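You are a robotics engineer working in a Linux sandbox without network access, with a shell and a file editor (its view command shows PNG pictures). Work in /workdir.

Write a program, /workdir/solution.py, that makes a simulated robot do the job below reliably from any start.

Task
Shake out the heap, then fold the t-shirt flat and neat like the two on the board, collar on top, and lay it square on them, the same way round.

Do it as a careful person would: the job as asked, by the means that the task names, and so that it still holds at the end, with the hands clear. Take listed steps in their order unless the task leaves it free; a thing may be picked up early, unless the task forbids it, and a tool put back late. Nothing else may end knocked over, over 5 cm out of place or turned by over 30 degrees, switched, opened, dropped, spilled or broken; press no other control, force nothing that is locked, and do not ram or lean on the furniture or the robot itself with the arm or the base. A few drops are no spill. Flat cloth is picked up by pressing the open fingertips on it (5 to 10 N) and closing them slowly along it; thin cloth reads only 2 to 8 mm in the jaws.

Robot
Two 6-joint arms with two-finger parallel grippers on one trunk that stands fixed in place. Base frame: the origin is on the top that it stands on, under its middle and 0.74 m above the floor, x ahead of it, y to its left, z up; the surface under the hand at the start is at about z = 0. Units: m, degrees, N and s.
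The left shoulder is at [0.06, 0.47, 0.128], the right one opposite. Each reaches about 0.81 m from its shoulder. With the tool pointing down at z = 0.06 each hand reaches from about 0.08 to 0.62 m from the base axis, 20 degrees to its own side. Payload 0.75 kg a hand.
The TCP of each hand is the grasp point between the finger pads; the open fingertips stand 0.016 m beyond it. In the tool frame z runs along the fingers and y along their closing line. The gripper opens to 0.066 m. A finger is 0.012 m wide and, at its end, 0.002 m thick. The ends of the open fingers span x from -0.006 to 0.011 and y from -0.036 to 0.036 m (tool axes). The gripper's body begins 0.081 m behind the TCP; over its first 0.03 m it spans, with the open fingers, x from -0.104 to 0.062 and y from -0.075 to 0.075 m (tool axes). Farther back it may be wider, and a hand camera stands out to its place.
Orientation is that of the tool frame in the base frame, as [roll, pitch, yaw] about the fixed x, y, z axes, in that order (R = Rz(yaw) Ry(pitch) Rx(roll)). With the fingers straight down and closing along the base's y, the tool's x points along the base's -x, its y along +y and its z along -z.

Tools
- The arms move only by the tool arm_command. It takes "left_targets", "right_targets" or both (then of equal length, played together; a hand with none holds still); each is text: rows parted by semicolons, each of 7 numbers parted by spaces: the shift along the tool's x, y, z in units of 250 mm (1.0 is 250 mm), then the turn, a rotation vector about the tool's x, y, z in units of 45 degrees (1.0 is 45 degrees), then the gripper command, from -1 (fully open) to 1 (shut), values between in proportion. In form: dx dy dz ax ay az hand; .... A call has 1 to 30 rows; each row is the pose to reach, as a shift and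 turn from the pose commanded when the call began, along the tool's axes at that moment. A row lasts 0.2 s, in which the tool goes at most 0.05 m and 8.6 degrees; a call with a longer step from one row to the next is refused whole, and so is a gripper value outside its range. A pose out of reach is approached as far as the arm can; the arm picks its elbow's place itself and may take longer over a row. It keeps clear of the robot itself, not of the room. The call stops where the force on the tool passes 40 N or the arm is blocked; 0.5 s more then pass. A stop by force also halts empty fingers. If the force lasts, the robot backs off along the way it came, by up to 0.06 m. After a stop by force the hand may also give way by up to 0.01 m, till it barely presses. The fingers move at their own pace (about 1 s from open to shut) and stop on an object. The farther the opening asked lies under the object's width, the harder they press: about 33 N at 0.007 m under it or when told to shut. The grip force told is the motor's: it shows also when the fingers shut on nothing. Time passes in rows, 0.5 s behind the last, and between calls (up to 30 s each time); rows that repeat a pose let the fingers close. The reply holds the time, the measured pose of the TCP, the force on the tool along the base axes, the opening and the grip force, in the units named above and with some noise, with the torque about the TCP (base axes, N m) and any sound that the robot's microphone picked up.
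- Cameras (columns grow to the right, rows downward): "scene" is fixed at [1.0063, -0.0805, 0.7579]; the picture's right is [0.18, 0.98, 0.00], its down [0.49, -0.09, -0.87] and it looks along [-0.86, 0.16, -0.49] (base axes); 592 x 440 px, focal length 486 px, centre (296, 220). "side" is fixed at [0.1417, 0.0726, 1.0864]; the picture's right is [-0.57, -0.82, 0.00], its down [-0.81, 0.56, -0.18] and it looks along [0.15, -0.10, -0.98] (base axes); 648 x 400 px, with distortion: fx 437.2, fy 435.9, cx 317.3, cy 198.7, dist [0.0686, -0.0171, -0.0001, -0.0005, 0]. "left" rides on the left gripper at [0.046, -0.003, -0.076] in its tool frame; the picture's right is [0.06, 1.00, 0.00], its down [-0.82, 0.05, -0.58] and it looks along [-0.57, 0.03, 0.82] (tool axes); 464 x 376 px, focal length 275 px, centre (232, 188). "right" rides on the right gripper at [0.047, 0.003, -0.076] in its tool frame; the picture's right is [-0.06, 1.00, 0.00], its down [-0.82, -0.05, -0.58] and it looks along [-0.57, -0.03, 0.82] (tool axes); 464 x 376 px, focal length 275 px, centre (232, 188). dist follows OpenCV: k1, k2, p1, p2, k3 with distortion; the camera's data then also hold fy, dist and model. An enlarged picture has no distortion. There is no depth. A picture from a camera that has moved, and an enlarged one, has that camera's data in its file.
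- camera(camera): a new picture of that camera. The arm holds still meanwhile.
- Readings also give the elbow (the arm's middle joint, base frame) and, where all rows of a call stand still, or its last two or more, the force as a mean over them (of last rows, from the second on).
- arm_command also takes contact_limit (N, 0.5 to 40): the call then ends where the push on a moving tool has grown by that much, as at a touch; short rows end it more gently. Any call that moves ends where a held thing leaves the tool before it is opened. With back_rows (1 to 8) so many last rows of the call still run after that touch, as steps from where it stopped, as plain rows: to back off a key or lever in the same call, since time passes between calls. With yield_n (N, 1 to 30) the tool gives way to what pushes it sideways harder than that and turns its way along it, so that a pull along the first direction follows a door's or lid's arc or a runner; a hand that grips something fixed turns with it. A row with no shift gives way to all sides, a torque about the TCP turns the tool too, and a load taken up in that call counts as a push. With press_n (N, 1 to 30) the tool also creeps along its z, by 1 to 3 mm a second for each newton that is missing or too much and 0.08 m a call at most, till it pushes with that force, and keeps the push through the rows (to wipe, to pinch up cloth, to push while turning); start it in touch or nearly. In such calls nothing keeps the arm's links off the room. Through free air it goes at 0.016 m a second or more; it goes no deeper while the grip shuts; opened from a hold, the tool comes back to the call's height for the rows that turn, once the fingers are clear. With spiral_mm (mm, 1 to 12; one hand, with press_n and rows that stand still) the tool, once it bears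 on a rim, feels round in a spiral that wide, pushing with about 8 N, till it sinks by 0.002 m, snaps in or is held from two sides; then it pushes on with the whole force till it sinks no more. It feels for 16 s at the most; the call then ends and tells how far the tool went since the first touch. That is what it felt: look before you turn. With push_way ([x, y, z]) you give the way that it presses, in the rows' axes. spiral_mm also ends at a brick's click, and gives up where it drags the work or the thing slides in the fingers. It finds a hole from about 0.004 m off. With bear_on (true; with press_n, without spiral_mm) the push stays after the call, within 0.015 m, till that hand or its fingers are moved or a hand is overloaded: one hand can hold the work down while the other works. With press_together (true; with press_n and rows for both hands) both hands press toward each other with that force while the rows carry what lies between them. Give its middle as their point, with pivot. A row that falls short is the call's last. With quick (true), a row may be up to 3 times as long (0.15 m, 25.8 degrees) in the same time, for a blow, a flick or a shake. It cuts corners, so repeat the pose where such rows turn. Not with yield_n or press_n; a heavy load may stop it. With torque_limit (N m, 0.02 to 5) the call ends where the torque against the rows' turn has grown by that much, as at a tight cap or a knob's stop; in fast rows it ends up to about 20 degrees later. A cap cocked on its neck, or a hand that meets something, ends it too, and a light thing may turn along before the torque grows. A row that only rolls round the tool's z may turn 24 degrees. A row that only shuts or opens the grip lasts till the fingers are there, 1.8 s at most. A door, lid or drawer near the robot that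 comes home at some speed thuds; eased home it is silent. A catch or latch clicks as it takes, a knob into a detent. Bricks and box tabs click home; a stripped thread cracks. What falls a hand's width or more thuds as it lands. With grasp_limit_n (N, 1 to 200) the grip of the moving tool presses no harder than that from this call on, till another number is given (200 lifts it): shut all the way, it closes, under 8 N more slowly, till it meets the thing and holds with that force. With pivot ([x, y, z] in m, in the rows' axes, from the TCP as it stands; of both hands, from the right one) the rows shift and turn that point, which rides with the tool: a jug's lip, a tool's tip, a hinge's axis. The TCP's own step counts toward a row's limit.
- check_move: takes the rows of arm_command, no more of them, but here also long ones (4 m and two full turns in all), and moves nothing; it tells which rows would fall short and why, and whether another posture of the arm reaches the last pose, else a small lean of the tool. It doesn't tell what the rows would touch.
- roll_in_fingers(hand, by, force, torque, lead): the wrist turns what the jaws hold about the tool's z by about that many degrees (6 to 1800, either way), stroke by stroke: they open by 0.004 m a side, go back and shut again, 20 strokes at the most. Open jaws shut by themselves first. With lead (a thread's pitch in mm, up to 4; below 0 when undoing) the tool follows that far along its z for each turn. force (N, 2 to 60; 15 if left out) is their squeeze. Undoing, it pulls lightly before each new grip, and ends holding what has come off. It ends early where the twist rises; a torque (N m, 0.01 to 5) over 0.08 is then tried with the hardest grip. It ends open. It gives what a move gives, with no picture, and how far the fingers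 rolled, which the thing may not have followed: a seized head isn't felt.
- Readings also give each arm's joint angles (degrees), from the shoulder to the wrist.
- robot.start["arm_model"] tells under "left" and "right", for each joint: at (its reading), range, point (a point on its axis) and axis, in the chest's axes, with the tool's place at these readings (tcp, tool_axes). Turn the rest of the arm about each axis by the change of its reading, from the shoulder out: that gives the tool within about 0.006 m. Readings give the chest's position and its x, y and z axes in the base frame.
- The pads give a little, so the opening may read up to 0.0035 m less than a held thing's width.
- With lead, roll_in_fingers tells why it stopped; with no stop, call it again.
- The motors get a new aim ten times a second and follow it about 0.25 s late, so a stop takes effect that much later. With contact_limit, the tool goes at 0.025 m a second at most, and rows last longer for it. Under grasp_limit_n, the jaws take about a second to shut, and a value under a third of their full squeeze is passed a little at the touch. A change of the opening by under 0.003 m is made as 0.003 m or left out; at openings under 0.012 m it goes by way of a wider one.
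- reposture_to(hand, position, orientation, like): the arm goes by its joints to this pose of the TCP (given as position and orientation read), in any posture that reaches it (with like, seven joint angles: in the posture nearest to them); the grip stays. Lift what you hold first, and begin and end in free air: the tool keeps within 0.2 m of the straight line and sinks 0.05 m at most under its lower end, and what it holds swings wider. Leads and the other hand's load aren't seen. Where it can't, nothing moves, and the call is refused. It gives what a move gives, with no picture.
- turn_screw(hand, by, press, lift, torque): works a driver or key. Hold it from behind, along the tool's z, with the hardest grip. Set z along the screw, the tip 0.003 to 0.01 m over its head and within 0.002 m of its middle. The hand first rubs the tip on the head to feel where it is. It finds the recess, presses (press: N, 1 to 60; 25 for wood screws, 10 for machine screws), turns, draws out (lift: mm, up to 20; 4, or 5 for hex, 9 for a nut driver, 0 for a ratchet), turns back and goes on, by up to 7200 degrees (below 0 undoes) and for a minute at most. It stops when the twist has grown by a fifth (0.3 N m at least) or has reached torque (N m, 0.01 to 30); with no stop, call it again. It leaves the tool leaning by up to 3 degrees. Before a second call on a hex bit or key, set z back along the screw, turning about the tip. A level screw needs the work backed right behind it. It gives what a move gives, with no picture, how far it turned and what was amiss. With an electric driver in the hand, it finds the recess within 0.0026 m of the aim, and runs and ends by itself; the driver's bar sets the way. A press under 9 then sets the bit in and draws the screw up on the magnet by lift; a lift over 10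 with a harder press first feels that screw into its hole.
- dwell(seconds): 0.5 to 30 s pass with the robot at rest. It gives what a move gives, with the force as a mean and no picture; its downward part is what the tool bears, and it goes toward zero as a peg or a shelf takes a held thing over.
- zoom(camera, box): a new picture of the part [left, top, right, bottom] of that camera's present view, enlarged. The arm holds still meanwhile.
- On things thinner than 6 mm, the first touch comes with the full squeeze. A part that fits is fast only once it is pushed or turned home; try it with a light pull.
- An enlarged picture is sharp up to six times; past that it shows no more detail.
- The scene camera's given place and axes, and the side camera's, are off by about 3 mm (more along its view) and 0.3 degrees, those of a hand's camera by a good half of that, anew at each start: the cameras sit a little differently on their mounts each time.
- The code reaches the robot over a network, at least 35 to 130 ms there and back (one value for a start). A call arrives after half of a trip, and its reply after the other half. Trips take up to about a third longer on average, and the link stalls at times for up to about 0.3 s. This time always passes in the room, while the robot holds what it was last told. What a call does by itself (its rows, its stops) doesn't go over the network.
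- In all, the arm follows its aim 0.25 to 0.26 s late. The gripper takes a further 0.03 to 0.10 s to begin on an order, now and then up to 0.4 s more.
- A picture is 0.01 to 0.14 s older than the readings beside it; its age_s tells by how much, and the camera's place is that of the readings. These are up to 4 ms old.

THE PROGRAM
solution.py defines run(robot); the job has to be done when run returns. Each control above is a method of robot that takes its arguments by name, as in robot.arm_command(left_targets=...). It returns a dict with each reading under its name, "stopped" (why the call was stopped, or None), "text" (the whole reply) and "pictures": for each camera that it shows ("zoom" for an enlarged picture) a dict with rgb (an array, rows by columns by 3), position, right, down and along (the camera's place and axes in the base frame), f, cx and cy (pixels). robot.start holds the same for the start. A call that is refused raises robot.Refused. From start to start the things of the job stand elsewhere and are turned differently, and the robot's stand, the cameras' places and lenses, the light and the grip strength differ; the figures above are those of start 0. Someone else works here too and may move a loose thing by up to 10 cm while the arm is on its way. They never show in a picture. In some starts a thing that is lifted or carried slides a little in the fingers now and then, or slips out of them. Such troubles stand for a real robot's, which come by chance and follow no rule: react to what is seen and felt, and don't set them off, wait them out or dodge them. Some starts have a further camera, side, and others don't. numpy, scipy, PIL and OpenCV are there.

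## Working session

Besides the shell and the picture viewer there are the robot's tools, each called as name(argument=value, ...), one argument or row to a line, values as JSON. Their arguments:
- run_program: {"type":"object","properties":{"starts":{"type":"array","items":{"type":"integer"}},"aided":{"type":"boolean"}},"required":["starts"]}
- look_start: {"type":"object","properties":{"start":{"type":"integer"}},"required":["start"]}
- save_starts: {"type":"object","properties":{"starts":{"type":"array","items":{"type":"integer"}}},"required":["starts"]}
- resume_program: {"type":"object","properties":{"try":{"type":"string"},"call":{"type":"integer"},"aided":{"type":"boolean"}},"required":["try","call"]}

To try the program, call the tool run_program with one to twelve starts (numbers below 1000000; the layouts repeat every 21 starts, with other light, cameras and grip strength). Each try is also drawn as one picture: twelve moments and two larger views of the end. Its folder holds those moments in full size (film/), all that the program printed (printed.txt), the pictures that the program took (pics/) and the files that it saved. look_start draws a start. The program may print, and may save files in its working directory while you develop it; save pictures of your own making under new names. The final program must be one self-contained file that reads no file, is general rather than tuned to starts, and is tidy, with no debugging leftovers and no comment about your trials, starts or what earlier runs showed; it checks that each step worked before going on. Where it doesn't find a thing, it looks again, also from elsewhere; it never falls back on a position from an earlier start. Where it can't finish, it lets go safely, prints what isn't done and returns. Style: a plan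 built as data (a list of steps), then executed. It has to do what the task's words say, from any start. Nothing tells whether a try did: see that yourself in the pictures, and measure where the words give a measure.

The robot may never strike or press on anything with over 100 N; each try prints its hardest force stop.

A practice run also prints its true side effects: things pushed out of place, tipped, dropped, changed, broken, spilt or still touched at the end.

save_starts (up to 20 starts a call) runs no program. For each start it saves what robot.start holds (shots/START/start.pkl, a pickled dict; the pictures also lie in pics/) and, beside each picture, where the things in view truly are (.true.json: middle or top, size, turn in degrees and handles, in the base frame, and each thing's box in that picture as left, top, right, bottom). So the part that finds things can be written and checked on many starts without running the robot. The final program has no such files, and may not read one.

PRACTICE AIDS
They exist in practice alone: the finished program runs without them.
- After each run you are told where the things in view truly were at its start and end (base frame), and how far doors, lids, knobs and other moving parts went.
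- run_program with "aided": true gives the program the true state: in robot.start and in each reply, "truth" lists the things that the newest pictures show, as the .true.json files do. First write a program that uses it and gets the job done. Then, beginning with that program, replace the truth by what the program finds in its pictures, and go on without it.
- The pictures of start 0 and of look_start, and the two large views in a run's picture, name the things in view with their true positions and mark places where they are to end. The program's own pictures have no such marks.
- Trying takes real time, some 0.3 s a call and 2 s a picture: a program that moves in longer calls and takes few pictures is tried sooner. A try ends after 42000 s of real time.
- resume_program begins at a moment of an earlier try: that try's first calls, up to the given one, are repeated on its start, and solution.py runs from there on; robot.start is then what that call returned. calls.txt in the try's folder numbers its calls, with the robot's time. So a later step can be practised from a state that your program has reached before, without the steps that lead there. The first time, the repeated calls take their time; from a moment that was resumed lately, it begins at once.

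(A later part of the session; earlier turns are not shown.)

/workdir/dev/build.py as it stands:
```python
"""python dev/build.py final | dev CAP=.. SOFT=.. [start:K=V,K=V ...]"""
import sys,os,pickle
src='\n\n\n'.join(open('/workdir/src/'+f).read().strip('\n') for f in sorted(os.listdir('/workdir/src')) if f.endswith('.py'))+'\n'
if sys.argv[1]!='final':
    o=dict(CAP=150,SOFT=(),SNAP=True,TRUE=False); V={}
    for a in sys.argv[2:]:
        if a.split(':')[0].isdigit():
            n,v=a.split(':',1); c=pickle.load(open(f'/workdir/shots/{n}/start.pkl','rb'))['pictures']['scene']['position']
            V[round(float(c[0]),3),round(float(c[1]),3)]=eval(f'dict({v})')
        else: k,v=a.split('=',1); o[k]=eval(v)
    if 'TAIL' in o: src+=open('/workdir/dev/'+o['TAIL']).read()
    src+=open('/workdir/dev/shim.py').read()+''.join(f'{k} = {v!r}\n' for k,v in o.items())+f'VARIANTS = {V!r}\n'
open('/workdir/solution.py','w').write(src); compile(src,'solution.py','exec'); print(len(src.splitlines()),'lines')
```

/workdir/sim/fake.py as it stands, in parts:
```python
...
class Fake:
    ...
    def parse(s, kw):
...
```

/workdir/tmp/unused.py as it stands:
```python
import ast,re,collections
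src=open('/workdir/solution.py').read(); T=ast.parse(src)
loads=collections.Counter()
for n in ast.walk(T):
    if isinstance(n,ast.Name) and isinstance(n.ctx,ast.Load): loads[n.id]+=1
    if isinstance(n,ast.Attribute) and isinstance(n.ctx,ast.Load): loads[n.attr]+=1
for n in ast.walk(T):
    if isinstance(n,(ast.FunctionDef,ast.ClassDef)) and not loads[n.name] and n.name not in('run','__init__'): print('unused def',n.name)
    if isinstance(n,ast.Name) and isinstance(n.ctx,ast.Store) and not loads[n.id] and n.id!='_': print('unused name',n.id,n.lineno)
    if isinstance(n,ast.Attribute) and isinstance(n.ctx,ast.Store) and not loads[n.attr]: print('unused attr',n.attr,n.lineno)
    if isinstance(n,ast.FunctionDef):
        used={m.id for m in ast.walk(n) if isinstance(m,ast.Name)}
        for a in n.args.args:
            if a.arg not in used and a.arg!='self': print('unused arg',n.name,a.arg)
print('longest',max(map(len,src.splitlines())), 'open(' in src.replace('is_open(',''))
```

```bash
cd /workdir; cat src/c_eyes.py src/d_shape.py
```

```text
def project(picture, points):
    offset = points - np.asarray(picture['position'])
    depth = np.maximum(offset @ picture['along'], 1e-3)
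    x, y = offset @ picture['right'] / depth, offset @ picture['down'] / depth
    if picture.get('dist') is not None:
        k1, k2, p1, p2, k3 = picture['dist']
        r = np.minimum(x * x + y * y, 1.5)
        scale = 1 + k1 * r + k2 * r ** 2 + k3 * r ** 3
        x, y = x * scale + 2 * p1 * x * y + p2 * (r + 2 * x * x), y * scale + p1 * (r + 2 * y * y) + 2 * p2 * x * y
    return picture['f'] * x + picture['cx'], picture.get('fy', picture['f']) * y + picture['cy']


class Sight:
    """A picture laid out on the map at some height, with its light and tint measured against the table's."""

    def __init__(self, picture, height, robot_balls):
        self.eye, self.height = np.asarray(picture['position']), height
        rows, columns = picture['rgb'].shape[:2]
        screen = np.zeros((rows, columns), np.uint8)
        for centre, radius in robot_balls:
            depth = (centre - self.eye) @ picture['along']
            if depth > 0.02:
                cv2.circle(screen, [int(w) for w in project(picture, centre)], int(picture['f'] * (radius + 0.03) / depth), 1, -1)
        u, v = (np.clip(w - 0.5, -1, 4000).astype(np.float32) for w in project(picture, raised(GRID, height)))
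        self.seen = (u > 1) & (u < columns - 2) & (v > 1) & (v < rows - 2)
        image = cv2.remap(picture['rgb'].astype(np.float32), u, v, cv2.INTER_LINEAR, borderMode=cv2.BORDER_REPLICATE)
        image = cv2.GaussianBlur(image, (0, 0), 0.8) + 4
        near = image[self.seen & (distance(GRID, 0) < 0.4)]
        white = np.median(near[near.min(1) >= np.percentile(near.min(1), 60)], 0) if len(near) else np.full(3, 150)
        shade = np.log(image / white)
        self.light = shade.mean(2)
        self.tint = shade - self.light[..., None]
        self.strength = np.linalg.norm(self.tint, axis=2)
        dull = (self.light < -0.45) & (self.strength < 0.35)
        self.clear = self.seen & ~grown(dull & (cv2.remap(screen, u, v, cv2.INTER_NEAREST) > 0), 0.006)

    def coloured(self, tint):
        share = self.tint @ tint / (tint @ tint)
        off = np.linalg.norm(self.tint - share[..., None] * tint, axis=2)
        return self.seen & (share > 0.38) & (off < 0.45 * share * np.linalg.norm(tint)) & (self.light > -2.2)

    def align(self, first, tint, table):
        """No camera sits quite where it is said to: shift the map till its cloth lies on that of the first camera."""
        def mismatch(shift):
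            return ((np.roll(own, shift, (0, 1)) ^ wanted) & overlap).sum() + np.dot(shift, shift) / 2

        own, wanted, overlap = self.coloured(tint), first.coloured(tint), depth_in(self.clear & first.clear & table) > 0.016
        best = min(itertools.product(range(-6, 7), repeat=2), key=mismatch)
        fields = self.seen, self.clear, self.light, self.tint, self.strength
        self.seen, self.clear, self.light, self.tint, self.strength = (np.roll(field, best, (0, 1)) for field in fields)

    def behind(self, pile, margin):
        """The part of the map that the pile hides, with a margin round it."""
        rays = np.vstack([raised(corners(pile, FOLDED + 2 * margin), z) for z in (0.01, PILE_TOP + 2 * THICKNESS)]) - self.eye
        places = self.eye[:2] + rays[:, :2] * ((self.height - self.eye[2]) / rays[:, 2:])
        return painted(cv2.convexHull(places.astype(np.float32))[:, 0])

    def bare_table(self):
        """The smooth grey surface round the robot's foot."""
        plain = self.seen & (self.strength < 0.075) & (abs(self.light + 0.08) < 0.4)
        for field, blur, limit in ((self.light, 0.9, 0.011), (self.tint[..., 0] - self.tint[..., 2], 2.0, 0.006)):
            plain &= np.hypot(*np.gradient(cv2.GaussianBlur(field, (0, 0), blur))) < limit
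        labels, _ = ndimage.label(depth_in(~grown(~grown(plain, 0.003), 0.003)) > 0.014)
        return grown(np.isin(labels, labels[distance(GRID, 0) < 0.22]) & (labels > 0), 0.021)


def closed(mask, by):
    """The mask with its narrow gaps and small holes filled."""
    labels, _ = ndimage.label(depth_in(grown(mask, by)) <= by)
    return mask | (labels == 0) | (np.bincount(labels.ravel()) * CELL ** 2 < 0.006)[labels]


def blobs(mask, least):
    labels, count = ndimage.label(mask)
    return [labels == i for i in 1 + np.flatnonzero(np.bincount(labels.ravel())[1:] * CELL ** 2 > least)]


def outline(mask):
    contours, _ = cv2.findContours(mask.astype(np.uint8), cv2.RETR_EXTERNAL, cv2.CHAIN_APPROX_NONE)
    return ORIGIN + CELL * max(contours, key=len)[:, 0, ::-1]


class View:
    """The shirt as it lies: where there is cloth, where its print shows, and where there is surely none."""

    def __init__(self, cloth, marks, bare, room, height):
        self.cloth, self.marks, self.bare, self.room, self.height = cloth, marks, bare, room, height
        self.middle, self.depth = GRID[cloth].mean(0), depth_in(cloth)


def fused(sights, masks, gap=0):
    """The first camera has its say wherever it has a clear view; the next fills in. Hidden strips are bridged."""
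    mask, known = np.zeros((2, CELLS, CELLS), bool)
    for sight, own in zip(sights, masks):
        mask |= own & ~known
        known |= sight.clear
    return closed(mask | (closed(mask, 0.06) & ~known), gap) if gap else mask


class Eyes:
    """Keeps the map of the table and finds the shirt on it."""

    def __init__(self, robot, arms):
        self.robot, self.arms, self.pile, self.alarm = robot, arms, None, False
        self.cameras = [name for name in ('side', 'scene') if name in robot.start['pictures']]

    def sight(self, camera, height=0.005):
        body = [(centre, radius) for a, b, radius in MAST for centre in np.linspace(a, b, 14)]
        for hand in HANDS:
            centres, radii = balls(hand, self.arms.measured(hand)[None])
            body += zip(centres[0], radii)
        return Sight(self.robot.camera(camera=camera)['pictures'][camera], height, body)

    def survey(self, extra=()):
        """Learn the free table, the cloth's tint and which cloth is the heap."""
        sights = [self.sight(camera) for camera in (*extra, *self.cameras)]
        table = largest(fused(sights, [sight.bare_table() for sight in sights], 0.012) | (distance(GRID, 0) < 0.1))
        require(area(table) > 0.1, 'the table is not seen')
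        self.top = hull(table)
        inner = depth_in(self.top) > 0.03
        vivid = np.vstack([sight.tint[inner & sight.seen & (sight.light > -1.6) & (sight.strength > 0.4)] for sight in sights])
        require(len(vivid) * CELL ** 2 > 0.003, 'no cloth is seen')
        self.tint = np.median(vivid, 0)
        cloth = fused(sights, [sight.coloured(self.tint) for sight in sights])
        things = [blob for blob in blobs(closed(cloth, 0.008), 0.004) if area(blob & inner) > 0.004]
        require(things, 'no heap is seen')
        heap = min(things, key=lambda blob: distance(GRID[blob].mean(0), SHOULDER['right'][:2]))
        self.elsewhere = grown(np.any([np.zeros_like(heap), *blobs(cloth & ~heap, 0.001)], 0), 0.015)
        table = closed(table | (grown(heap, 0.05) & self.top), 0.012) & (distance(GRID, 0) > MAST_FOOT)
        self.room, self.sweep = depth_in(table), depth_in(table | ~inner)
        self.arms.room = [(self.sweep, CLUTTER)]

    def note_pile(self, pile):
        self.pile = pile
        free = (self.arms.room[0][0] > 0) | (distance(GRID, pile.origin) < 0.27)
        self.arms.room = [(depth_in(free), CLUTTER), (depth_in(~painted(corners(pile, FOLDED))), PILE_TOP - 0.01)]

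    def has_moved(self, view):
        """Whether the table now shows where the view has cloth. The arms hide much, so a second alarm in a row is not believed."""
        doubted, self.alarm = self.alarm, False
        if not doubted:
            with contextlib.suppress(Trouble):
                self.alarm = area(self.look(view.height).bare & (view.depth > 0.012) & ~grown(view.marks, 0.01)) > 0.0015
        return self.alarm

    def look(self, height=0.005, extra=()):
        sights = [self.sight(camera, height) for camera in (*extra, *self.cameras)]
        for sight in sights if self.pile else ():
            sight.seen &= ~sight.behind(self.pile, 0.012)
            sight.clear &= sight.seen
        for sight in sights[1:]:
            sight.align(sights[0], self.tint, self.room > 0)
        known = np.any([sight.clear for sight in sights], 0)
        patches = fused(sights, [sight.coloured(self.tint) & ~self.elsewhere for sight in sights], 0.008)
        cloth = largest(patches, patches & self.top)
        require(area(cloth) > 0.004, 'the shirt is not seen')
        white = fused(sights, [sight.clear & (sight.light > -0.45) & (sight.strength < 0.2) for sight in sights])
        return View(cloth, white & (depth_in(cloth & (self.room > 0.012)) > 0.008), known & (self.room > 0) & ~patches, self.room, height)


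def inside(polygon, points):
    """How deep the points lie in a polygon and its mirror image."""
    contour = polygon.astype(np.float32)
    return np.array([cv2.pointPolygonTest(contour, (abs(float(s)), float(t)), True) for s, t in points])


SAMPLES = lattice(0.31, 0.29, 0.0125)
IN_BODY = inside(np.vstack([BODY, (-0.1, 0.2), (-0.1, HEM)]), SAMPLES)
IN_SLEEVE = inside(SLEEVE, SAMPLES) > 0
SLEEVE_SWING = (distance(np.column_stack([abs(SAMPLES[:, 0]), SAMPLES[:, 1]]), (0.15, 0.125)) < 0.135) & (abs(SAMPLES[:, 0]) > 0.135)
WEIGHTS = np.select([IN_BODY > 0, IN_SLEEVE, SLEEVE_SWING, IN_BODY > -0.06], [1, 0.6, 0, -1])


class Tip:
    """A corner of the cloth: where to pinch it, the way into the cloth, how far it stands out, and its two straight edges.
    Only the hem has square corners with two long edges."""

    def __init__(self, grip, inward, boldness=0.0, edges=((0, 0), (0, 0))):
        self.grip, self.inward, self.boldness, self.ways = grip, inward, boldness, unit(edges)
        self.skew, self.leg = abs(self.ways[0] @ self.ways[1]), distance(edges, 0).min()
        self.is_square = self.skew < 0.27 and self.leg > 0.06
        self.is_hem = self.is_square and self.leg > 0.135


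def span_hem(view, a, b):
    """Whether two corners are about square and joined by a straight edge as long as the hem."""
    depths = lookup(view.depth, np.linspace(a.grip, b.grip, 12)[1:-1])
    straight = depths.min() > 0.006 and depths.max() < 0.045
    return straight and max(a.skew, b.skew) < 0.42 and min(a.leg, b.leg) > 0.075 and 0.225 < distance(a.grip, b.grip) < 0.33


def straight_start(line):
    """The longest straight stretch at the start of a line."""
    for end in range(8, len(line)):
        if from_segment(line[:end], line[0], line[end]).max() > 0.011:
            return line[end - 1] - line[0]
    return line[-1] - line[0]


def tips(view):
    """The corners of the outline that can be pinched on the free table, the boldest first."""
    edge = outline(depth_in(view.depth > 0.004) > -0.004)[::2]
    cloth = GRID[::2, ::2][view.cloth[::2, ::2]]
    apart = distance(edge[:, None], cloth)
    boldness = sum(0.5 - (apart < radius).sum(1) * (2 * CELL) ** 2 / (np.pi * radius ** 2) for radius in (0.04, 0.08))
    places, found = [], []
    for i in np.argsort(-boldness):
        if boldness[i] > 0.12 and all(distance(edge[i], place) > 0.07 for place in places):
            places.append(edge[i])
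            inward = unit(cloth[apart[i] < 0.05].mean(0) - edge[i])
            grips = edge[i] + np.outer(INSET + np.arange(0, 0.031, 0.005), inward)
            edges = [straight_start(np.roll(edge, -i, 0)), straight_start(np.roll(edge, -i - 1, 0)[::-1])]
            found += [Tip(grip, inward, boldness[i], edges) for grip in grips[lookup(view.room, grips) > 0.012][:1]]
    return found


class Shirt(Frame):
    """The shirt's pattern laid over a view, and how well it fits. It is sought near a frame, if one is given.
    The part that would lie in the unseen region is known to be gathered or folded in."""

    def __init__(self, view, near, unseen):
        evidence = cv2.GaussianBlur((view.cloth * 1.0 - view.bare) * ~unseen, (0, 0), 2)
        used = WEIGHTS != 0

        def rate(place):
            return lookup(evidence, place(SAMPLES[used])) @ WEIGHTS[used] / (WEIGHTS[used] > 0).sum()

        def fitted(frame):
            frame, _ = best_frame(rate, frame.origin, frame.angle + np.arange(-15, 16, 3), 0.048, 0.012)
            return best_frame(rate, frame.origin, frame.angle + np.arange(-3, 3.1, 1), 0.009, 0.003)

        def merit(fit):
            frame, rating = fit
            return rating + (np.clip(3 * frame.local(self.marks.mean(0))[1], -0.15, 0.15) if self.face_up else 0)

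        self.marks = GRID[view.marks]
        self.face_up = area(view.marks) > 0.0005
        first = fitted(near or best_frame(rate, view.middle, range(0, 360, 10), 0.06, 0.02)[0])
        turned = fitted(Frame(first[0].place((0, HEM + COLLAR)), first[0].angle + 180))
        frame, _ = first if merit(first) + 0.15 * (near is not None) >= merit(turned) else turned
        super().__init__(frame.origin, frame.angle)
        places = self.place(SAMPLES)
        cloth, bare = lookup(view.cloth, places), lookup(view.bare, places)
        counted = ~lookup(unseen, places)
        body = (IN_BODY > 0) & counted
        self.shown = body.sum() / (IN_BODY > 0).sum() + 0.3 * (near is not None)
        self.lacking = (bare & body).sum() / body.sum()
        self.covered = (cloth & body).sum() / body.sum()
        self.stray = (cloth & (lookup(view.room, places) > 0) & counted & (IN_BODY < -0.015) & ~SLEEVE_SWING).sum() / body.sum()
        rim = abs(view.depth - INSET + 0.004) < 0.002
        self.rim, self.cramped = self.local(GRID[rim]), np.maximum(0.05 - view.room[rim], 0)

    def is_open(self):
        return self.shown > 0.82 and self.lacking < 0.2 and self.covered > 0.7 and self.stray < 0.03

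    def side_grips(self, side, inboard, access):
        """Where to pinch the hem, within a hand's access, and the shoulder on that side, that much nearer the neck than usual."""
        hem, shoulder = (SIDE_GRIPS + [(0, 0), (-inboard, 0.3 * inboard)]) * (side, 1)
        costs = (lookup(access, self.place(self.rim)) < 0) - self.rim @ (0.5 * side, -0.8), 1.5 * self.cramped
        grips = self.rim[[np.argmin(distance(self.rim, ideal) + cost) for ideal, cost in zip((hem, shoulder), costs)]]
        require((distance(grips, [hem, shoulder]) < (0.09, 0.07)).all(), 'the edge of the shirt is not there')
        return self.place(grips)


def borders(view, frame, axis, lines):
    """Where the cloth begins and ends along one axis of the frame, on lines at those places on the other axis."""
    along = np.arange(-0.3, 0.3, 0.001)
    covered = lookup(view.cloth, frame.origin + along[:, None, None] * frame.axes[axis] + np.outer(lines, frame.axes[1 - axis]))
    return np.array([along[covered.argmax(0)], along[::-1][covered[::-1].argmax(0)]])


def lettering(marks, about):
    """The frame of the print, which is turned by about that angle: along its line of letters, and over the number below."""
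    def line(angle):
        ts = marks @ heading(angle)
        return ts[ts >= np.median(ts)]

    angle = min(about + np.arange(-40, 40.1, 0.5), key=lambda angle: line(angle).std())
    s, t = Frame((0, 0), angle).local(marks).T
    level = np.percentile(line(angle), (2, 98)).mean()
    number = s[t <= max(level - 0.02, t.min())]
    return Frame(Frame((0, 0), angle).place((np.percentile(number, (2, 98)).mean(), level)), angle)
```

```bash
cd /workdir; (python dev/build.py dev CAP=75; MODE="lays cloth board" timeout 560 python tmp/reh.py 2>&1 | grep -c . ; ) 2>&1 | tail -5
```

```text
1740 lines
21
```

```bash
cd /workdir; MODE="lays cloth board" timeout 560 python tmp/reh.py 2>&1 | cut -c1-200 | head -24; python dev/build.py final; python tmp/unused.py; cp -r src src_v12; cp solution.py hist/final_v12.py
```

```text
0 b43 9 | b35 9 | H 6 | 3r0.378 | Hup 11 | 3l0.378 | Hdn 13 | 6l0.378 | Bup 13 | 6l0.378 | Bdn 13 | HX 20 | X 22 | fetch 5 x4 | [0. 0. 0.] | Z 6 | back -34l:[stroke, move][0.09 0.25 0.01][-2 23 96] x3
1 b43 13 | b35 16 | H 14 | 3r0.378 | Hup 7 | 3l0.378 | Hdn 1 | 6l0.378 | Bup 1 | 3l0.378 | Bdn 1 | HX 9 | X 20 | fetch 7 x4 | [0. 0. 0.] | Z 6 | back -34l:[stroke, move][0.1  0.23 0.01][ -4  23 101] x
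2 b43 19 | b35 16 | H 20 | 3r0.378 | Hup 4 | 3l0.378 | Hdn 7 | 6l0.378 | Bup 10 | 6l0.378 | Bdn 10 | HX 25 | X 25 | fetch 7 x4 | [0. 0. 0.] | Z 7 | back -34l:[stroke, move][0.1  0.23 0.01][ -5  22 103
3 b43 18 | b35 18 | H 12 | 3r0.378 | Hup 16 | 3l0.378 | Hdn 6 | 6l0.378 | Bup 6 | 6l0.378 | Bdn 6 | HX 20 | X 22 | fetch 8 x3 | [0. 0. 0.] | Z 1 | back -34l:[stroke, move][0.11 0.24 0.01][-3 23 99] x5
4 b43 24 | b35 21 | H 18 | 3r0.378 | Hup 8 | 3l0.378 | Hdn 6 | 6l0.378 | Bup 9 | 6l0.378 | Bdn 9 | HX 11 | X 11 | fetch 8 x3 | [0. 0. 0.] | Z 5 | back -34l:[stroke, move][0.11 0.24 0.01][-3 23 97] x4 
5 b43 12 | b35 12 | H 2 | 2r0.378 | Hup 4 | 2l0.378 | Hdn 6 | 6l0.378 | Bup 6 | 6l0.378 | Bdn 17 | HX -1r:[pinch, move][ 0.29 -0.01  0.15][ -7   6 -40] | X 16 | fetch 8 x4 | [0. 0. 0.] | Z 8 | back -3
6 b43 15 | b35 16 | H 13 | 3r0.378 | Hup 18 | 3l0.378 | Hdn 0 | 6l0.378 | Bup 0 | 3l0.378 | Bdn 0 | HX 23 | X 27 | fetch 8 x3 | [0. 0. 0.] | Z -2l:[pat, move][-0.07  0.1   0.12][ 17  -6 -18] | back -3
7 b43 15 | b35 15 | H 18 | 3r0.378 | Hup 15 | 3l0.378 | Hdn 4 | 6l0.378 | Bup -2r:[pinch, move][0.45 0.09 0.15][ 39 -24 -26] | 6l0.378 | Bdn 18 | HX 22 | X 16 | fetch 8 x3 | [0. 0. 0.] | Z 6 | back -3
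8 b43 10 | b35 10 | H 3 | 3r0.378 | Hup 8 | 3l0.378 | Hdn 2 | 6l0.378 | Bup 12 | 6l0.378 | Bdn 5 | HX 23 | X 22 | fetch 8 x4 | [0. 0. 0.] | Z 6 | back -34l:[stroke, move][0.09 0.24 0.01][-2 23 95] x5 
9 b43 21 | b35 19 | H 16 | 3r0.378 | Hup 7 | 3l0.378 | Hdn 5 | 6l0.378 | Bup 16 | 6l0.378 | Bdn 18 | HX 16 | X 18 | fetch 8 x5 | [0. 0. 0.] | Z 1 | back -34l:[stroke, move][0.09 0.24 0.01][ -6  22 106
10 b43 8 | b35 8 | H 19 | 3r0.378 | Hup 3 | 3l0.378 | Hdn 4 | 6l0.378 | Bup -2r:[pinch, move][0.44 0.1  0.15][40 23 25] | 6l0.378 | Bdn 15 | HX 7 | X 7 | fetch 5 x4 | [0. 0. 0.] | Z 1 | back -34l:[str
11 b43 22 | b35 19 | H 20 | 3r0.378 | Hup 3 | 3l0.378 | Hdn 10 | 6l0.378 | Bup 15 | 6l0.378 | Bdn 17 | HX 7 | X 18 | fetch 8 x3 | [0. 0. 0.] | Z 7 | back -34l:[stroke, move][0.09 0.19 0.01][-2 23 96] 
12 b43 10 | b35 10 | H 1 | 2r0.388 | Hup 7 | 2l0.388 | Hdn -1l:[pinch, move][ 0.08 -0.07  0.15][  0  18 -90] | 6l0.378 | Bup -0r:[park, move][0.42 0.09 0.17][ 33   0 -22] | 5l0.378 | Bdn 11 | HX 8 | X
13 b43 17 | b35 17 | H 7 | 3r0.378 | Hup 13 | 3l0.378 | Hdn -2r:[pinch, move][0.49 0.04 0.15][33 16 24] | 6l0.378 | Bup 10 | 6l0.378 | Bdn 10 | HX 14 | X 14 | fetch 8 x4 | [0. 0. 0.] | Z 0 | back -34l
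14 b43 21 | b35 22 | H 22 | 3r0.378 | Hup 4 | 3l0.378 | Hdn 8 | 6l0.378 | Bup 1 | 6l0.378 | Bdn 8 | HX 24 | X 25 | fetch 8 x5 | [0. 0. 0.] | Z 1 | back -34l:[stroke, move][0.08 0.24 0.01][ 1 23 88] x4
15 b43 24 | b35 22 | H 22 | 3r0.378 | Hup 8 | 3l0.378 | Hdn -0r:[pinch, move][ 0.49 -0.01  0.15][22 16 34] | 6l0.378 | Bup 3 | 6l0.378 | Bdn 3 | HX 27 | X 30 | fetch 8 x5 | [0. 0. 0.] | Z 3 | back -34
16 b43 15 | b35 15 | H 6 | 3r0.378 | Hup -1r:[pinch, move][0.48 0.03 0.01][18  0  0] | 3l0.378 | Hdn 5 | 6l0.378 | Bup 7 | 6l0.378 | Bdn 7 | HX 10 | X -2r:[pinch, move][0.12 0.05 0.15][-6 -7 52] | fet
17 b43 14 | b35 14 | H 4 | 3r0.378 | Hup 10 | 2l0.378 | Hdn 15 | 6l0.378 | Bup 6 | 6l0.378 | Bdn 15 | HX -1r:[park, move][0.16 0.04 0.17][-3 18  8] | X -1r:[park, move][0.16 0.04 0.17][-3 18  7] | fet
18 b43 3 | b35 5 | H 2 | 2r0.378 | Hup 4 | 2l0.378 | Hdn 6 | 3r0.378 | Bup 13 | 6l0.378 | Bdn 11 | HX 8 | X 18 | fetch -2l:[park, move][-0.05  0.1   0.17][  0   0 -81] x5 | [0. 0. 0.] | Z -1r:[park, m
19 b43 13 | b35 13 | H 3 | 3r0.378 | Hup 14 | 3l0.378 | Hdn 14 | 6l0.378 | Bup 13 | 6l0.378 | Bdn 13 | HX 18 | X 9 | fetch 8 x4 | [0. 0. 0.] | Z 3 | back -34l:[stroke, move][0.07 0.2  0.01][-1 23 92] 
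20 b43 16 | b35 16 | H 5 | 3r0.378 | Hup 15 | 3l0.378 | Hdn 15 | 6l0.378 | Bup 11 | 6l0.378 | Bdn 17 | HX -2r:[pinch, move][ 0.31 -0.04  0.15][-12  13 -47] | X 4 | fetch 8 x3 | [0. 0. 0.] | Z 1 | back
1589 lines
longest 168 False
```

```bash
cd /workdir
python -c "import ast;ast.parse(open('solution.py').read())"; grep -n "open(\|truth\|debug" solution.py | head
```

```text
643:    def is_open(self):
1407:            self.shirt = next((fit for fit in fits if fit.is_open() and abs(wrap(fit.angle + 30)) < 85), None)
```

run_program(
  starts=[316,319,323,324,325,327,328,331,332,334,335,336],
)

```text
start 316: the program ran to its end; ended at 911 s after 537 calls; force stops 0; side effects: none; picture: runs/031_start316/film.png
truly, at the start (base frame, m): junior t-shirt middle [0.027, -0.199, 0.035], its own corners (two of the hem, then the upper outer ends) [[-0.033, -0.253, 0.002], [0.008, -0.186, 0.001], [0.109, -0.256, 0.001], [-0.067, -0.19, 0.003]], the middle of its top edge [0.13, -0.172, 0.002], 17% lying open; shirt tub middle [0.446, -0.274, 0.045], turned 38.0 degrees
truly, at the end (base frame, m): junior t-shirt middle [-0.223, 0.137, 0.062], its own corners (two of the hem, then the upper outer ends) [[-0.12, 0.16, 0.052], [-0.114, 0.14, 0.061], [-0.226, 0.163, 0.068], [-0.178, 0.132, 0.053]], the middle of its top edge [-0.156, 0.253, 0.048], 29% lying open; shirt tub middle [0.446, -0.274, 0.045], turned 38.0 degrees
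0 s: look the table over
1 s: make room
1 s: shake out the heap
35 s: spread the shirt
326 s: fold the shirt across
345 s: check the cross fold
348 s: fetch the board
430 s: fold the sides under on the pile
470 s: check the shirt on the pile
Could not check the shirt on the pile: the shirt is creased.
472 s: make room
542 s: shake out the heap
570 s: spread the shirt
710 s: fold the shirt across
726 s: check the cross fold
728 s: fetch the board
795 s: fold the sides under on the pile
835 s: check the shirt on the pile
838 s: put the board back
Done.

start 319: the program ran to its end; ended at 324 s after 179 calls; force stops 0; side effects: none; picture: runs/031_start319/film.png
truly, at the start (base frame, m): junior t-shirt middle [-0.041, -0.155, 0.035], its own corners (two of the hem, then the upper outer ends) [[0.019, -0.101, 0.002], [-0.022, -0.167, 0.001], [-0.123, -0.097, 0.001], [0.053, -0.164, 0.003]], the middle of its top edge [-0.144, -0.182, 0.002], 17% lying open; shirt tub middle [0.355, -0.306, 0.045], turned 42.0 degrees
truly, at the end (base frame, m): junior t-shirt middle [-0.351, 0.151, 0.061], its own corners (two of the hem, then the upper outer ends) [[-0.287, 0.265, 0.011], [-0.283, 0.165, 0.06], [-0.383, 0.188, 0.06], [-0.288, 0.166, 0.055]], the middle of its top edge [-0.25, 0.212, 0.054], 28% lying open; shirt tub middle [0.355, -0.306, 0.045], turned 42.0 degrees
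0 s: look the table over
1 s: make room
1 s: shake out the heap
32 s: spread the shirt
123 s: fold the shirt across
143 s: check the cross fold
147 s: fetch the board
216 s: fold the sides under on the pile
263 s: check the shirt on the pile
266 s: put the board back
Done.

start 323: the program ran to its end; ended at 490 s after 280 calls; force stops 0; side effects: none; picture: runs/031_start323/film.png
truly, at the start (base frame, m): junior t-shirt middle [0.027, -0.199, 0.035], its own corners (two of the hem, then the upper outer ends) [[-0.033, -0.253, 0.002], [0.008, -0.186, 0.001], [0.109, -0.256, 0.001], [-0.067, -0.19, 0.003]], the middle of its top edge [0.13, -0.172, 0.002], 17% lying open; shirt tub middle [0.458, -0.271, 0.045], turned 57.0 degrees
truly, at the end (base frame, m): junior t-shirt middle [-0.268, 0.081, 0.064], its own corners (two of the hem, then the upper outer ends) [[-0.186, 0.129, 0.052], [-0.144, 0.128, 0.052], [-0.295, 0.099, 0.078], [-0.237, 0.109, 0.058]], the middle of its top edge [-0.191, 0.164, 0.058], 27% lying open; shirt tub middle [0.458, -0.271, 0.045], turned 57.0 degrees
0 s: look the table over
1 s: make room
1 s: shake out the heap
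34 s: spread the shirt
230 s: fold the shirt across
Could not fold the shirt across: a pinch caught no cloth.
237 s: fold the shirt across
260 s: check the cross fold
263 s: fetch the board
346 s: fold the sides under on the pile
391 s: check the shirt on the pile
394 s: put the board back
Done.

start 324: the program ran to its end; ended at 350 s after 221 calls; force stops 0; side effects: none; picture: runs/031_start324/film.png
truly, at the start (base frame, m): junior t-shirt middle [-0.041, -0.155, 0.035], its own corners (two of the hem, then the upper outer ends) [[0.019, -0.101, 0.002], [-0.022, -0.167, 0.001], [-0.123, -0.097, 0.001], [0.053, -0.164, 0.003]], the middle of its top edge [-0.144, -0.182, 0.002], 17% lying open; shirt tub middle [0.372, -0.26, 0.045], turned 42.0 degrees
truly, at the end (base frame, m): junior t-shirt middle [-0.314, 0.156, 0.061], its own corners (two of the hem, then the upper outer ends) [[-0.252, 0.271, 0.052], [-0.232, 0.221, 0.052], [-0.363, 0.151, 0.07], [-0.259, 0.189, 0.051]], the middle of its top edge [-0.225, 0.235, 0.061], 28% lying open; shirt tub middle [0.372, -0.26, 0.045], turned 42.0 degrees
0 s: look the table over
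1 s: make room
1 s: shake out the heap
33 s: spread the shirt
108 s: fold the shirt across
127 s: check the cross fold
130 s: fetch the board
217 s: fold the sides under on the pile
261 s: check the shirt on the pile
263 s: put the board back
Done.

start 325: the program ran to its end; ended at 645 s after 330 calls; force stops 0; side effects: none; picture: runs/031_start325/film.png
truly, at the start (base frame, m): junior t-shirt middle [-0.041, -0.155, 0.035], its own corners (two of the hem, then the upper outer ends) [[0.019, -0.101, 0.002], [-0.022, -0.167, 0.001], [-0.123, -0.097, 0.001], [0.053, -0.164, 0.003]], the middle of its top edge [-0.144, -0.182, 0.002], 17% lying open; shirt tub middle [0.382, -0.238, 0.045], turned 52.0 degrees
truly, at the end (base frame, m): junior t-shirt middle [-0.313, 0.203, 0.063], its own corners (two of the hem, then the upper outer ends) [[-0.217, 0.246, 0.057], [-0.218, 0.19, 0.052], [-0.301, 0.213, 0.074], [-0.278, 0.188, 0.051]], the middle of its top edge [-0.201, 0.254, 0.059], 28% lying open; shirt tub middle [0.382, -0.238, 0.045], turned 52.0 degrees
0 s: look the table over
1 s: make room
1 s: shake out the heap
39 s: spread the shirt
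Could not spread the shirt: there is no room for the hands.
253 s: shake out the heap
294 s: spread the shirt
481 s: fold the shirt across
498 s: check the cross fold
501 s: fetch the board
558 s: fold the sides under on the pile
602 s: check the shirt on the pile
605 s: put the board back
Done.

start 327: the program ran to its end; ended at 324 s after 194 calls; force stops 0; side effects: none; picture: runs/031_start327/film.png
truly, at the start (base frame, m): junior t-shirt middle [-0.041, -0.155, 0.035], its own corners (two of the hem, then the upper outer ends) [[0.019, -0.101, 0.002], [-0.022, -0.167, 0.001], [-0.123, -0.097, 0.001], [0.053, -0.164, 0.003]], the middle of its top edge [-0.144, -0.182, 0.002], 17% lying open; shirt tub middle [0.362, -0.221, 0.045], turned 54.0 degrees
truly, at the end (base frame, m): junior t-shirt middle [-0.291, 0.228, 0.06], its own corners (two of the hem, then the upper outer ends) [[-0.206, 0.254, 0.052], [-0.136, 0.19, 0.044], [-0.293, 0.261, 0.068], [-0.25, 0.208, 0.051]], the middle of its top edge [-0.178, 0.254, 0.058], 29% lying open; shirt tub middle [0.359, -0.214, 0.045], turned 52.0 degrees
0 s: look the table over
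1 s: make room
1 s: shake out the heap
34 s: spread the shirt
151 s: fold the shirt across
170 s: check the cross fold
173 s: fetch the board
227 s: fold the sides under on the pile
266 s: check the shirt on the pile
269 s: put the board back
Done.

start 328: the program ran to its end; ended at 369 s after 234 calls; force stops 0; side effects: none; picture: runs/031_start328/film.png
truly, at the start (base frame, m): junior t-shirt middle [0.027, -0.199, 0.035], its own corners (two of the hem, then the upper outer ends) [[-0.033, -0.253, 0.002], [0.008, -0.186, 0.001], [0.109, -0.256, 0.001], [-0.067, -0.19, 0.003]], the middle of its top edge [0.13, -0.172, 0.002], 17% lying open; shirt tub middle [0.421, -0.289, 0.045], turned 22.0 degrees
truly, at the end (base frame, m): junior t-shirt middle [-0.287, 0.049, 0.062], its own corners (two of the hem, then the upper outer ends) [[-0.242, 0.16, 0.052], [-0.2, 0.131, 0.052], [-0.314, 0.06, 0.069], [-0.265, 0.062, 0.057]], the middle of its top edge [-0.243, 0.151, 0.065], 30% lying open; shirt tub middle [0.421, -0.289, 0.045], turned 22.0 degrees
0 s: look the table over
1 s: make room
1 s: shake out the heap
29 s: spread the shirt
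81 s: fold the shirt across
100 s: check the cross fold
103 s: fetch the board
199 s: fold the sides under on the pile
240 s: check the shirt on the pile
243 s: put the board back
Done.

start 331: the program ran to its end; ended at 376 s after 215 calls; force stops 0; side effects: none; picture: runs/031_start331/film.png
truly, at the start (base frame, m): junior t-shirt middle [-0.041, -0.155, 0.035], its own corners (two of the hem, then the upper outer ends) [[0.019, -0.101, 0.002], [-0.022, -0.167, 0.001], [-0.123, -0.097, 0.001], [0.053, -0.164, 0.003]], the middle of its top edge [-0.144, -0.182, 0.002], 17% lying open; shirt tub middle [0.395, -0.258, 0.045], turned 40.0 degrees
truly, at the end (base frame, m): junior t-shirt middle [-0.277, 0.202, 0.061], its own corners (two of the hem, then the upper outer ends) [[-0.244, 0.293, 0.056], [-0.167, 0.29, 0.041], [-0.308, 0.228, 0.06], [-0.233, 0.235, 0.051]], the middle of its top edge [-0.239, 0.31, 0.059], 29% lying open; shirt tub middle [0.395, -0.258, 0.045], turned 40.0 degrees
0 s: look the table over
1 s: make room
1 s: shake out the heap
35 s: spread the shirt
128 s: fold the shirt across
144 s: check the cross fold
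147 s: fetch the board
220 s: fold the sides under on the pile
265 s: check the shirt on the pile
267 s: put the board back
Done.

start 332: the program ran to its end; ended at 327 s after 191 calls; force stops 0; side effects: none; picture: runs/031_start332/film.png
truly, at the start (base frame, m): junior t-shirt middle [-0.041, -0.155, 0.035], its own corners (two of the hem, then the upper outer ends) [[0.019, -0.101, 0.002], [-0.022, -0.167, 0.001], [-0.123, -0.097, 0.001], [0.053, -0.164, 0.003]], the middle of its top edge [-0.144, -0.182, 0.002], 17% lying open; shirt tub middle [0.364, -0.245, 0.045], turned 47.0 degrees
truly, at the end (base frame, m): junior t-shirt middle [-0.354, 0.168, 0.061], its own corners (two of the hem, then the upper outer ends) [[-0.298, 0.271, 0.051], [-0.255, 0.247, 0.052], [-0.374, 0.215, 0.06], [-0.314, 0.163, 0.051]], the middle of its top edge [-0.29, 0.263, 0.061], 29% lying open; shirt tub middle [0.364, -0.245, 0.045], turned 47.0 degrees
0 s: look the table over
1 s: make room
1 s: shake out the heap
34 s: spread the shirt
97 s: fold the shirt across
116 s: check the cross fold
120 s: fetch the board
203 s: fold the sides under on the pile
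246 s: check the shirt on the pile
249 s: put the board back
Done.

start 334: the program ran to its end; ended at 1655 s after 895 calls; force stops 0; side effects: none; picture: runs/031_start334/film.png
truly, at the start (base frame, m): junior t-shirt middle [-0.041, -0.155, 0.035], its own corners (two of the hem, then the upper outer ends) [[0.019, -0.101, 0.002], [-0.022, -0.167, 0.001], [-0.123, -0.097, 0.001], [0.053, -0.164, 0.003]], the middle of its top edge [-0.144, -0.182, 0.002], 17% lying open; shirt tub middle [0.34, -0.235, 0.045], turned 37.0 degrees
truly, at the end (base frame, m): junior t-shirt middle [0.256, 0.116, 0.007], its own corners (two of the hem, then the upper outer ends) [[0.099, -0.09, 0.022], [0.126, 0.128, 0.034], [0.325, 0.368, -0.002], [0.439, -0.059, 0.013]], the middle of its top edge [0.446, 0.177, 0.002], 72% lying open; shirt tub middle [0.34, -0.235, 0.045], turned 37.0 degrees
0 s: look the table over
1 s: make room
1 s: shake out the heap
33 s: spread the shirt
205 s: fold the shirt across
224 s: check the cross fold
228 s: fetch the board
322 s: fold the sides under on the pile
368 s: check the shirt on the pile
Could not check the shirt on the pile: the shirt lies off the middle.
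371 s: make room
441 s: shake out the heap
473 s: spread the shirt
699 s: fold the shirt across
718 s: check the cross fold
722 s: fetch the board
788 s: fold the sides under on the pile
834 s: check the shirt on the pile
Could not check the shirt on the pile: the shirt lies off the middle.
836 s: make room
903 s: shake out the heap
943 s: spread the shirt
1114 s: fold the shirt across
1134 s: check the cross fold
1138 s: fetch the board
1218 s: fold the sides under on the pile
1259 s: check the shirt on the pile
Could not check the shirt on the pile: cloth juts out of the pile.
1262 s: make room
1345 s: shake out the heap
1378 s: spread the shirt
Could not spread the shirt: there is no room for the hands.
1470 s: shake out the heap
1502 s: spread the shirt
Could not spread the shirt: a move fell short.
1635 s: shake out the heap
Could not shake out the heap: a move was stopped: stopped in row 6 (left hand): the held thing left the tool; the commanded pose is now the measured one.
Not done: shake out the heap, spread the shirt, fold the shirt across, check the cross fold, fetch the board, fold the sides under on the pile, check the shirt on the pile.

start 335: the program ran to its end; ended at 314 s after 181 calls; force stops 0; side effects: none; picture: runs/031_start335/film.png
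truly, at the start (base frame, m): junior t-shirt middle [-0.041, -0.155, 0.035], its own corners (two of the hem, then the upper outer ends) [[0.019, -0.101, 0.002], [-0.022, -0.167, 0.001], [-0.123, -0.097, 0.001], [0.053, -0.164, 0.003]], the middle of its top edge [-0.144, -0.182, 0.002], 17% lying open; shirt tub middle [0.368, -0.259, 0.045], turned 44.0 degrees
truly, at the end (base frame, m): junior t-shirt middle [-0.32, 0.217, 0.061], its own corners (two of the hem, then the upper outer ends) [[-0.207, 0.248, 0.052], [-0.221, 0.202, 0.059], [-0.316, 0.241, 0.066], [-0.31, 0.178, 0.051]], the middle of its top edge [-0.211, 0.254, 0.062], 28% lying open; shirt tub middle [0.368, -0.259, 0.045], turned 44.0 degrees
0 s: look the table over
1 s: make room
1 s: shake out the heap
30 s: spread the shirt
155 s: fold the shirt across
175 s: check the cross fold
178 s: fetch the board
230 s: fold the sides under on the pile
273 s: check the shirt on the pile
275 s: put the board back
Done.

start 336: the program ran to its end; ended at 264 s after 155 calls; force stops 0; side effects: none; picture: runs/031_start336/film.png
truly, at the start (base frame, m): junior t-shirt middle [-0.008, -0.164, 0.035], its own corners (two of the hem, then the upper outer ends) [[-0.068, -0.217, 0.002], [-0.027, -0.151, 0.001], [0.073, -0.221, 0.001], [-0.102, -0.155, 0.003]], the middle of its top edge [0.094, -0.136, 0.002], 17% lying open; shirt tub middle [0.428, -0.277, 0.045], turned 36.0 degrees
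truly, at the end (base frame, m): junior t-shirt middle [-0.296, 0.127, 0.062], its own corners (two of the hem, then the upper outer ends) [[-0.207, 0.197, 0.052], [-0.231, 0.136, 0.065], [-0.292, 0.153, 0.057], [-0.256, 0.104, 0.051]], the middle of its top edge [-0.184, 0.187, 0.056], 29% lying open; shirt tub middle [0.428, -0.277, 0.045], turned 36.0 degrees
0 s: look the table over
1 s: make room
1 s: shake out the heap
30 s: spread the shirt
86 s: fold the shirt across
106 s: check the cross fold
109 s: fetch the board
162 s: fold the sides under on the pile
205 s: check the shirt on the pile
208 s: put the board back
Done.
```

```bash
cd /workdir; cd tmp; cat fe.py; python fe.py 031 316 319 323 324 325 327
```

```text
"""fe.py RUN lanes (final builds): lookout after the lay (contrast raised) | last side-camera view of the pile | last scene view; + judge numbers"""
from res import *
from rep import build
G=build(); px=int(os.environ.get('PX',210)); ims=[]
class R:
    def __init__(s,d): s.d=d; s.start={'pictures':{c:0 for c in('side','scene') if os.path.exists(f'{d}/000_{c}.png')}}; s.room=[]; s.n=1
    def measured(s,h): return G['PARK'][h]
    def camera(s,camera):
        f=next(f for f in sorted(glob.glob(f'{s.d}/*_{camera}.png'),key=num) if num(f)>=s.n)
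        return {'pictures':{camera:{k:(np.array(v) if isinstance(v,list) else v) for k,v in pic(f).items()}}}
num=lambda f:int(os.path.basename(f).split('_')[0])
for s in sys.argv[2:]:
    d=f'/workdir/runs/{sys.argv[1]}_start{s}/pics'; fs=sorted(glob.glob(d+'/*.png'),key=num)
    L=[f for f in fs if f.endswith('left.png') and pic(f)['position'][2]>.43 and num(f)]
    r=R(d); E=G['Eyes'](r,r); E.survey(); E.pile=G['BAY']; P=[]
    for f,top in zip(L[-2:],(.05,.075)):
        r.n=num(f); P.append(G['Portrait'](G['Glimpse'](E.sight('left',top-.005),E.tint,G['BAY'],.1,G['LOOKOUT'][:3]),-5,top))
    b=G['Frame'](P[0].name.place(-G['NAME']),P[0].name.angle); o=P[1]; e=b.local(o.edge)*1000; e0=b.local(P[0].edge)*1000
    box=lambda e:np.percentile(e,(1,99),0).T.ravel().round().astype(int).tolist()
    print(s,'below',box(e0),'new',box(e),'off',(b.local(o.name.origin)*1000).round().astype(int).tolist(),f"turn {G['wrap'](o.name.angle-b.angle):.0f} shrink {o.shrinkage*1000:.1f} bow {o.bow*1000:.1f} mottle {o.mottle:.3f}")
    im=inframe(L[-1],b.origin,b.angle,.07,px,.34); a=im[0].copy()
    a=np.clip((a.astype('f4')-np.median(a[px//3:-px//3,px//4:px//3],(0,1)))*1.8+(150,70,80),0,255).astype('u1')
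    cv2.polylines(a,[np.array([im[1](q) for q in G['corners'](b,G['FOLDED'])])],True,(0,255,0),1); cv2.putText(a,s,(2,12),0,.5,(0,0,255),1); ims.append(a)
    for cam in('side','scene'):
        f=[f for f in fs if f.endswith(cam+'.png')]
        if not f: ims.append(np.zeros_like(a)); continue
        p=pic(f[-1]); r.n=num(f[-1]); S=E.sight(cam,.06); m=G['largest'](S.coloured(E.tint)&(G['distance'](G['GRID'],(-.27,.16))<.27))
        if not m.any(): ims.append(np.zeros_like(a)); continue
        c=G['GRID'][m].mean(0); u,v=project(p,np.array([[*c,.05]])); h=.19*p['f']/np.linalg.norm(np.r_[c,.05]-p['position'])
        ims.append(cv2.warpAffine(p['rgb'],np.array([[px/2/h,0,px/2-u[0]*px/2/h],[0,px/2/h,px/2-v[0]*px/2/h]]),(px,px),flags=cv2.INTER_CUBIC))
cv2.imwrite('o.png',tile(ims,int(os.environ.get('N',6)))[...,::-1])
316 below [-108, 106, -117, 117] new [-96, 121, -128, 132] off [-1, 19] turn 2 shrink -1.3 bow -1.8 mottle 0.023
319 below [-105, 109, -122, 119] new [-105, 117, -126, 133] off [4, 23] turn -2 shrink -0.7 bow 0.1 mottle 0.022
323 below [-105, 107, -120, 122] new [-99, 116, -130, 121] off [6, 8] turn -8 shrink -4.1 bow -2.6 mottle 0.028
324 below [-106, 104, -120, 119] new [-108, 106, -136, 121] off [4, 0] turn -8 shrink -0.9 bow 0.5 mottle 0.014
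325 below [-106, 108, -122, 123] new [-106, 112, -135, 117] off [-6, 9] turn 0 shrink -3.0 bow -4.4 mottle 0.017
327 below [-103, 109, -120, 122] new [-106, 120, -121, 121] off [6, 12] turn -6 shrink -3.8 bow -3.7 mottle 0.018
```

View /workdir/tmp/o.png

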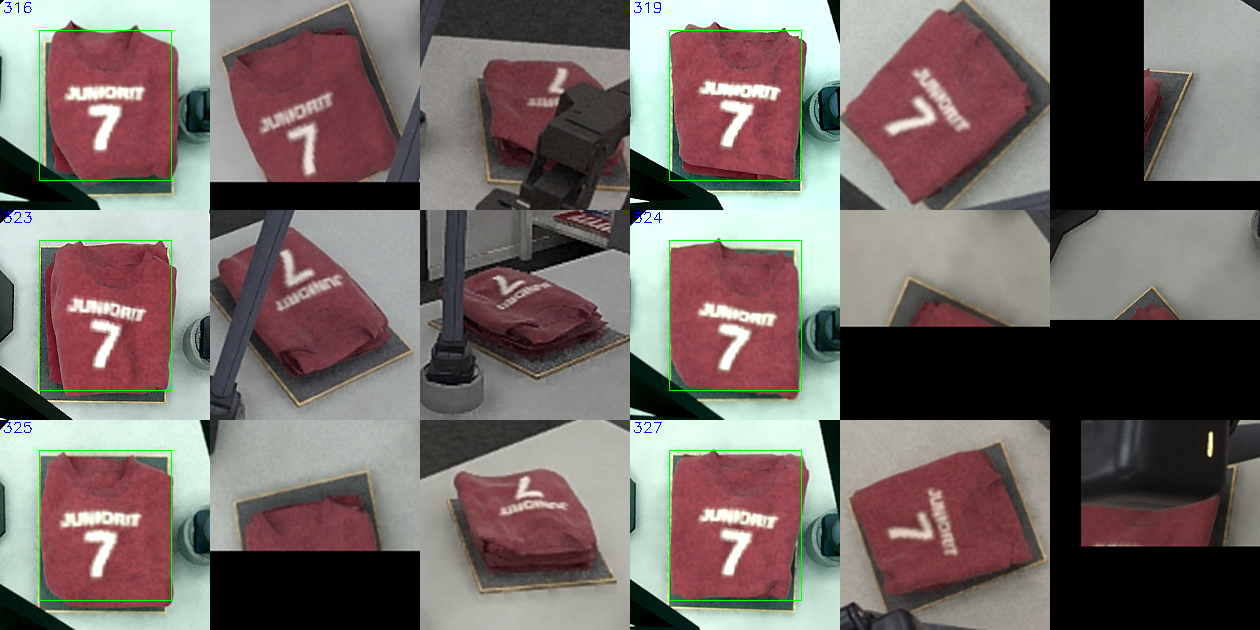

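```bash
cd /workdir/tmp; python fe.py 031 328 331 332 335 336 334; ls ../runs/031_start319/film | head -30
```

```text
328 below [-104, 117, -123, 132] new [-116, 114, -130, 131] off [-8, 1] turn 3 shrink -6.6 bow -4.4 mottle 0.017
331 below [-105, 107, -118, 118] new [-104, 117, -118, 119] off [4, 14] turn -4 shrink -1.1 bow -1.9 mottle 0.019
332 below [-104, 109, -121, 120] new [-113, 107, -120, 128] off [-2, 18] turn 2 shrink -4.3 bow -0.7 mottle 0.018
335 below [-105, 110, -123, 121] new [-99, 122, -126, 117] off [4, -2] turn 4 shrink -1.5 bow -4.1 mottle 0.025
336 below [-106, 104, -120, 118] new [-111, 102, -126, 126] off [-4, 23] turn 0 shrink -0.9 bow -1.5 mottle 0.019
334 below [-160, 191, -96, -51] new [-58, 208, -365, -119] off [60, -234] turn 12 shrink -2.0 bow -4.4 mottle 0.029
00_0s.png
01_22s.png
02_42s.png
03_74s.png
04_101s.png
05_119s.png
06_147s.png
07_180s.png
08_218s.png
09_286s.png
10_305s.png
11_324s.png
```

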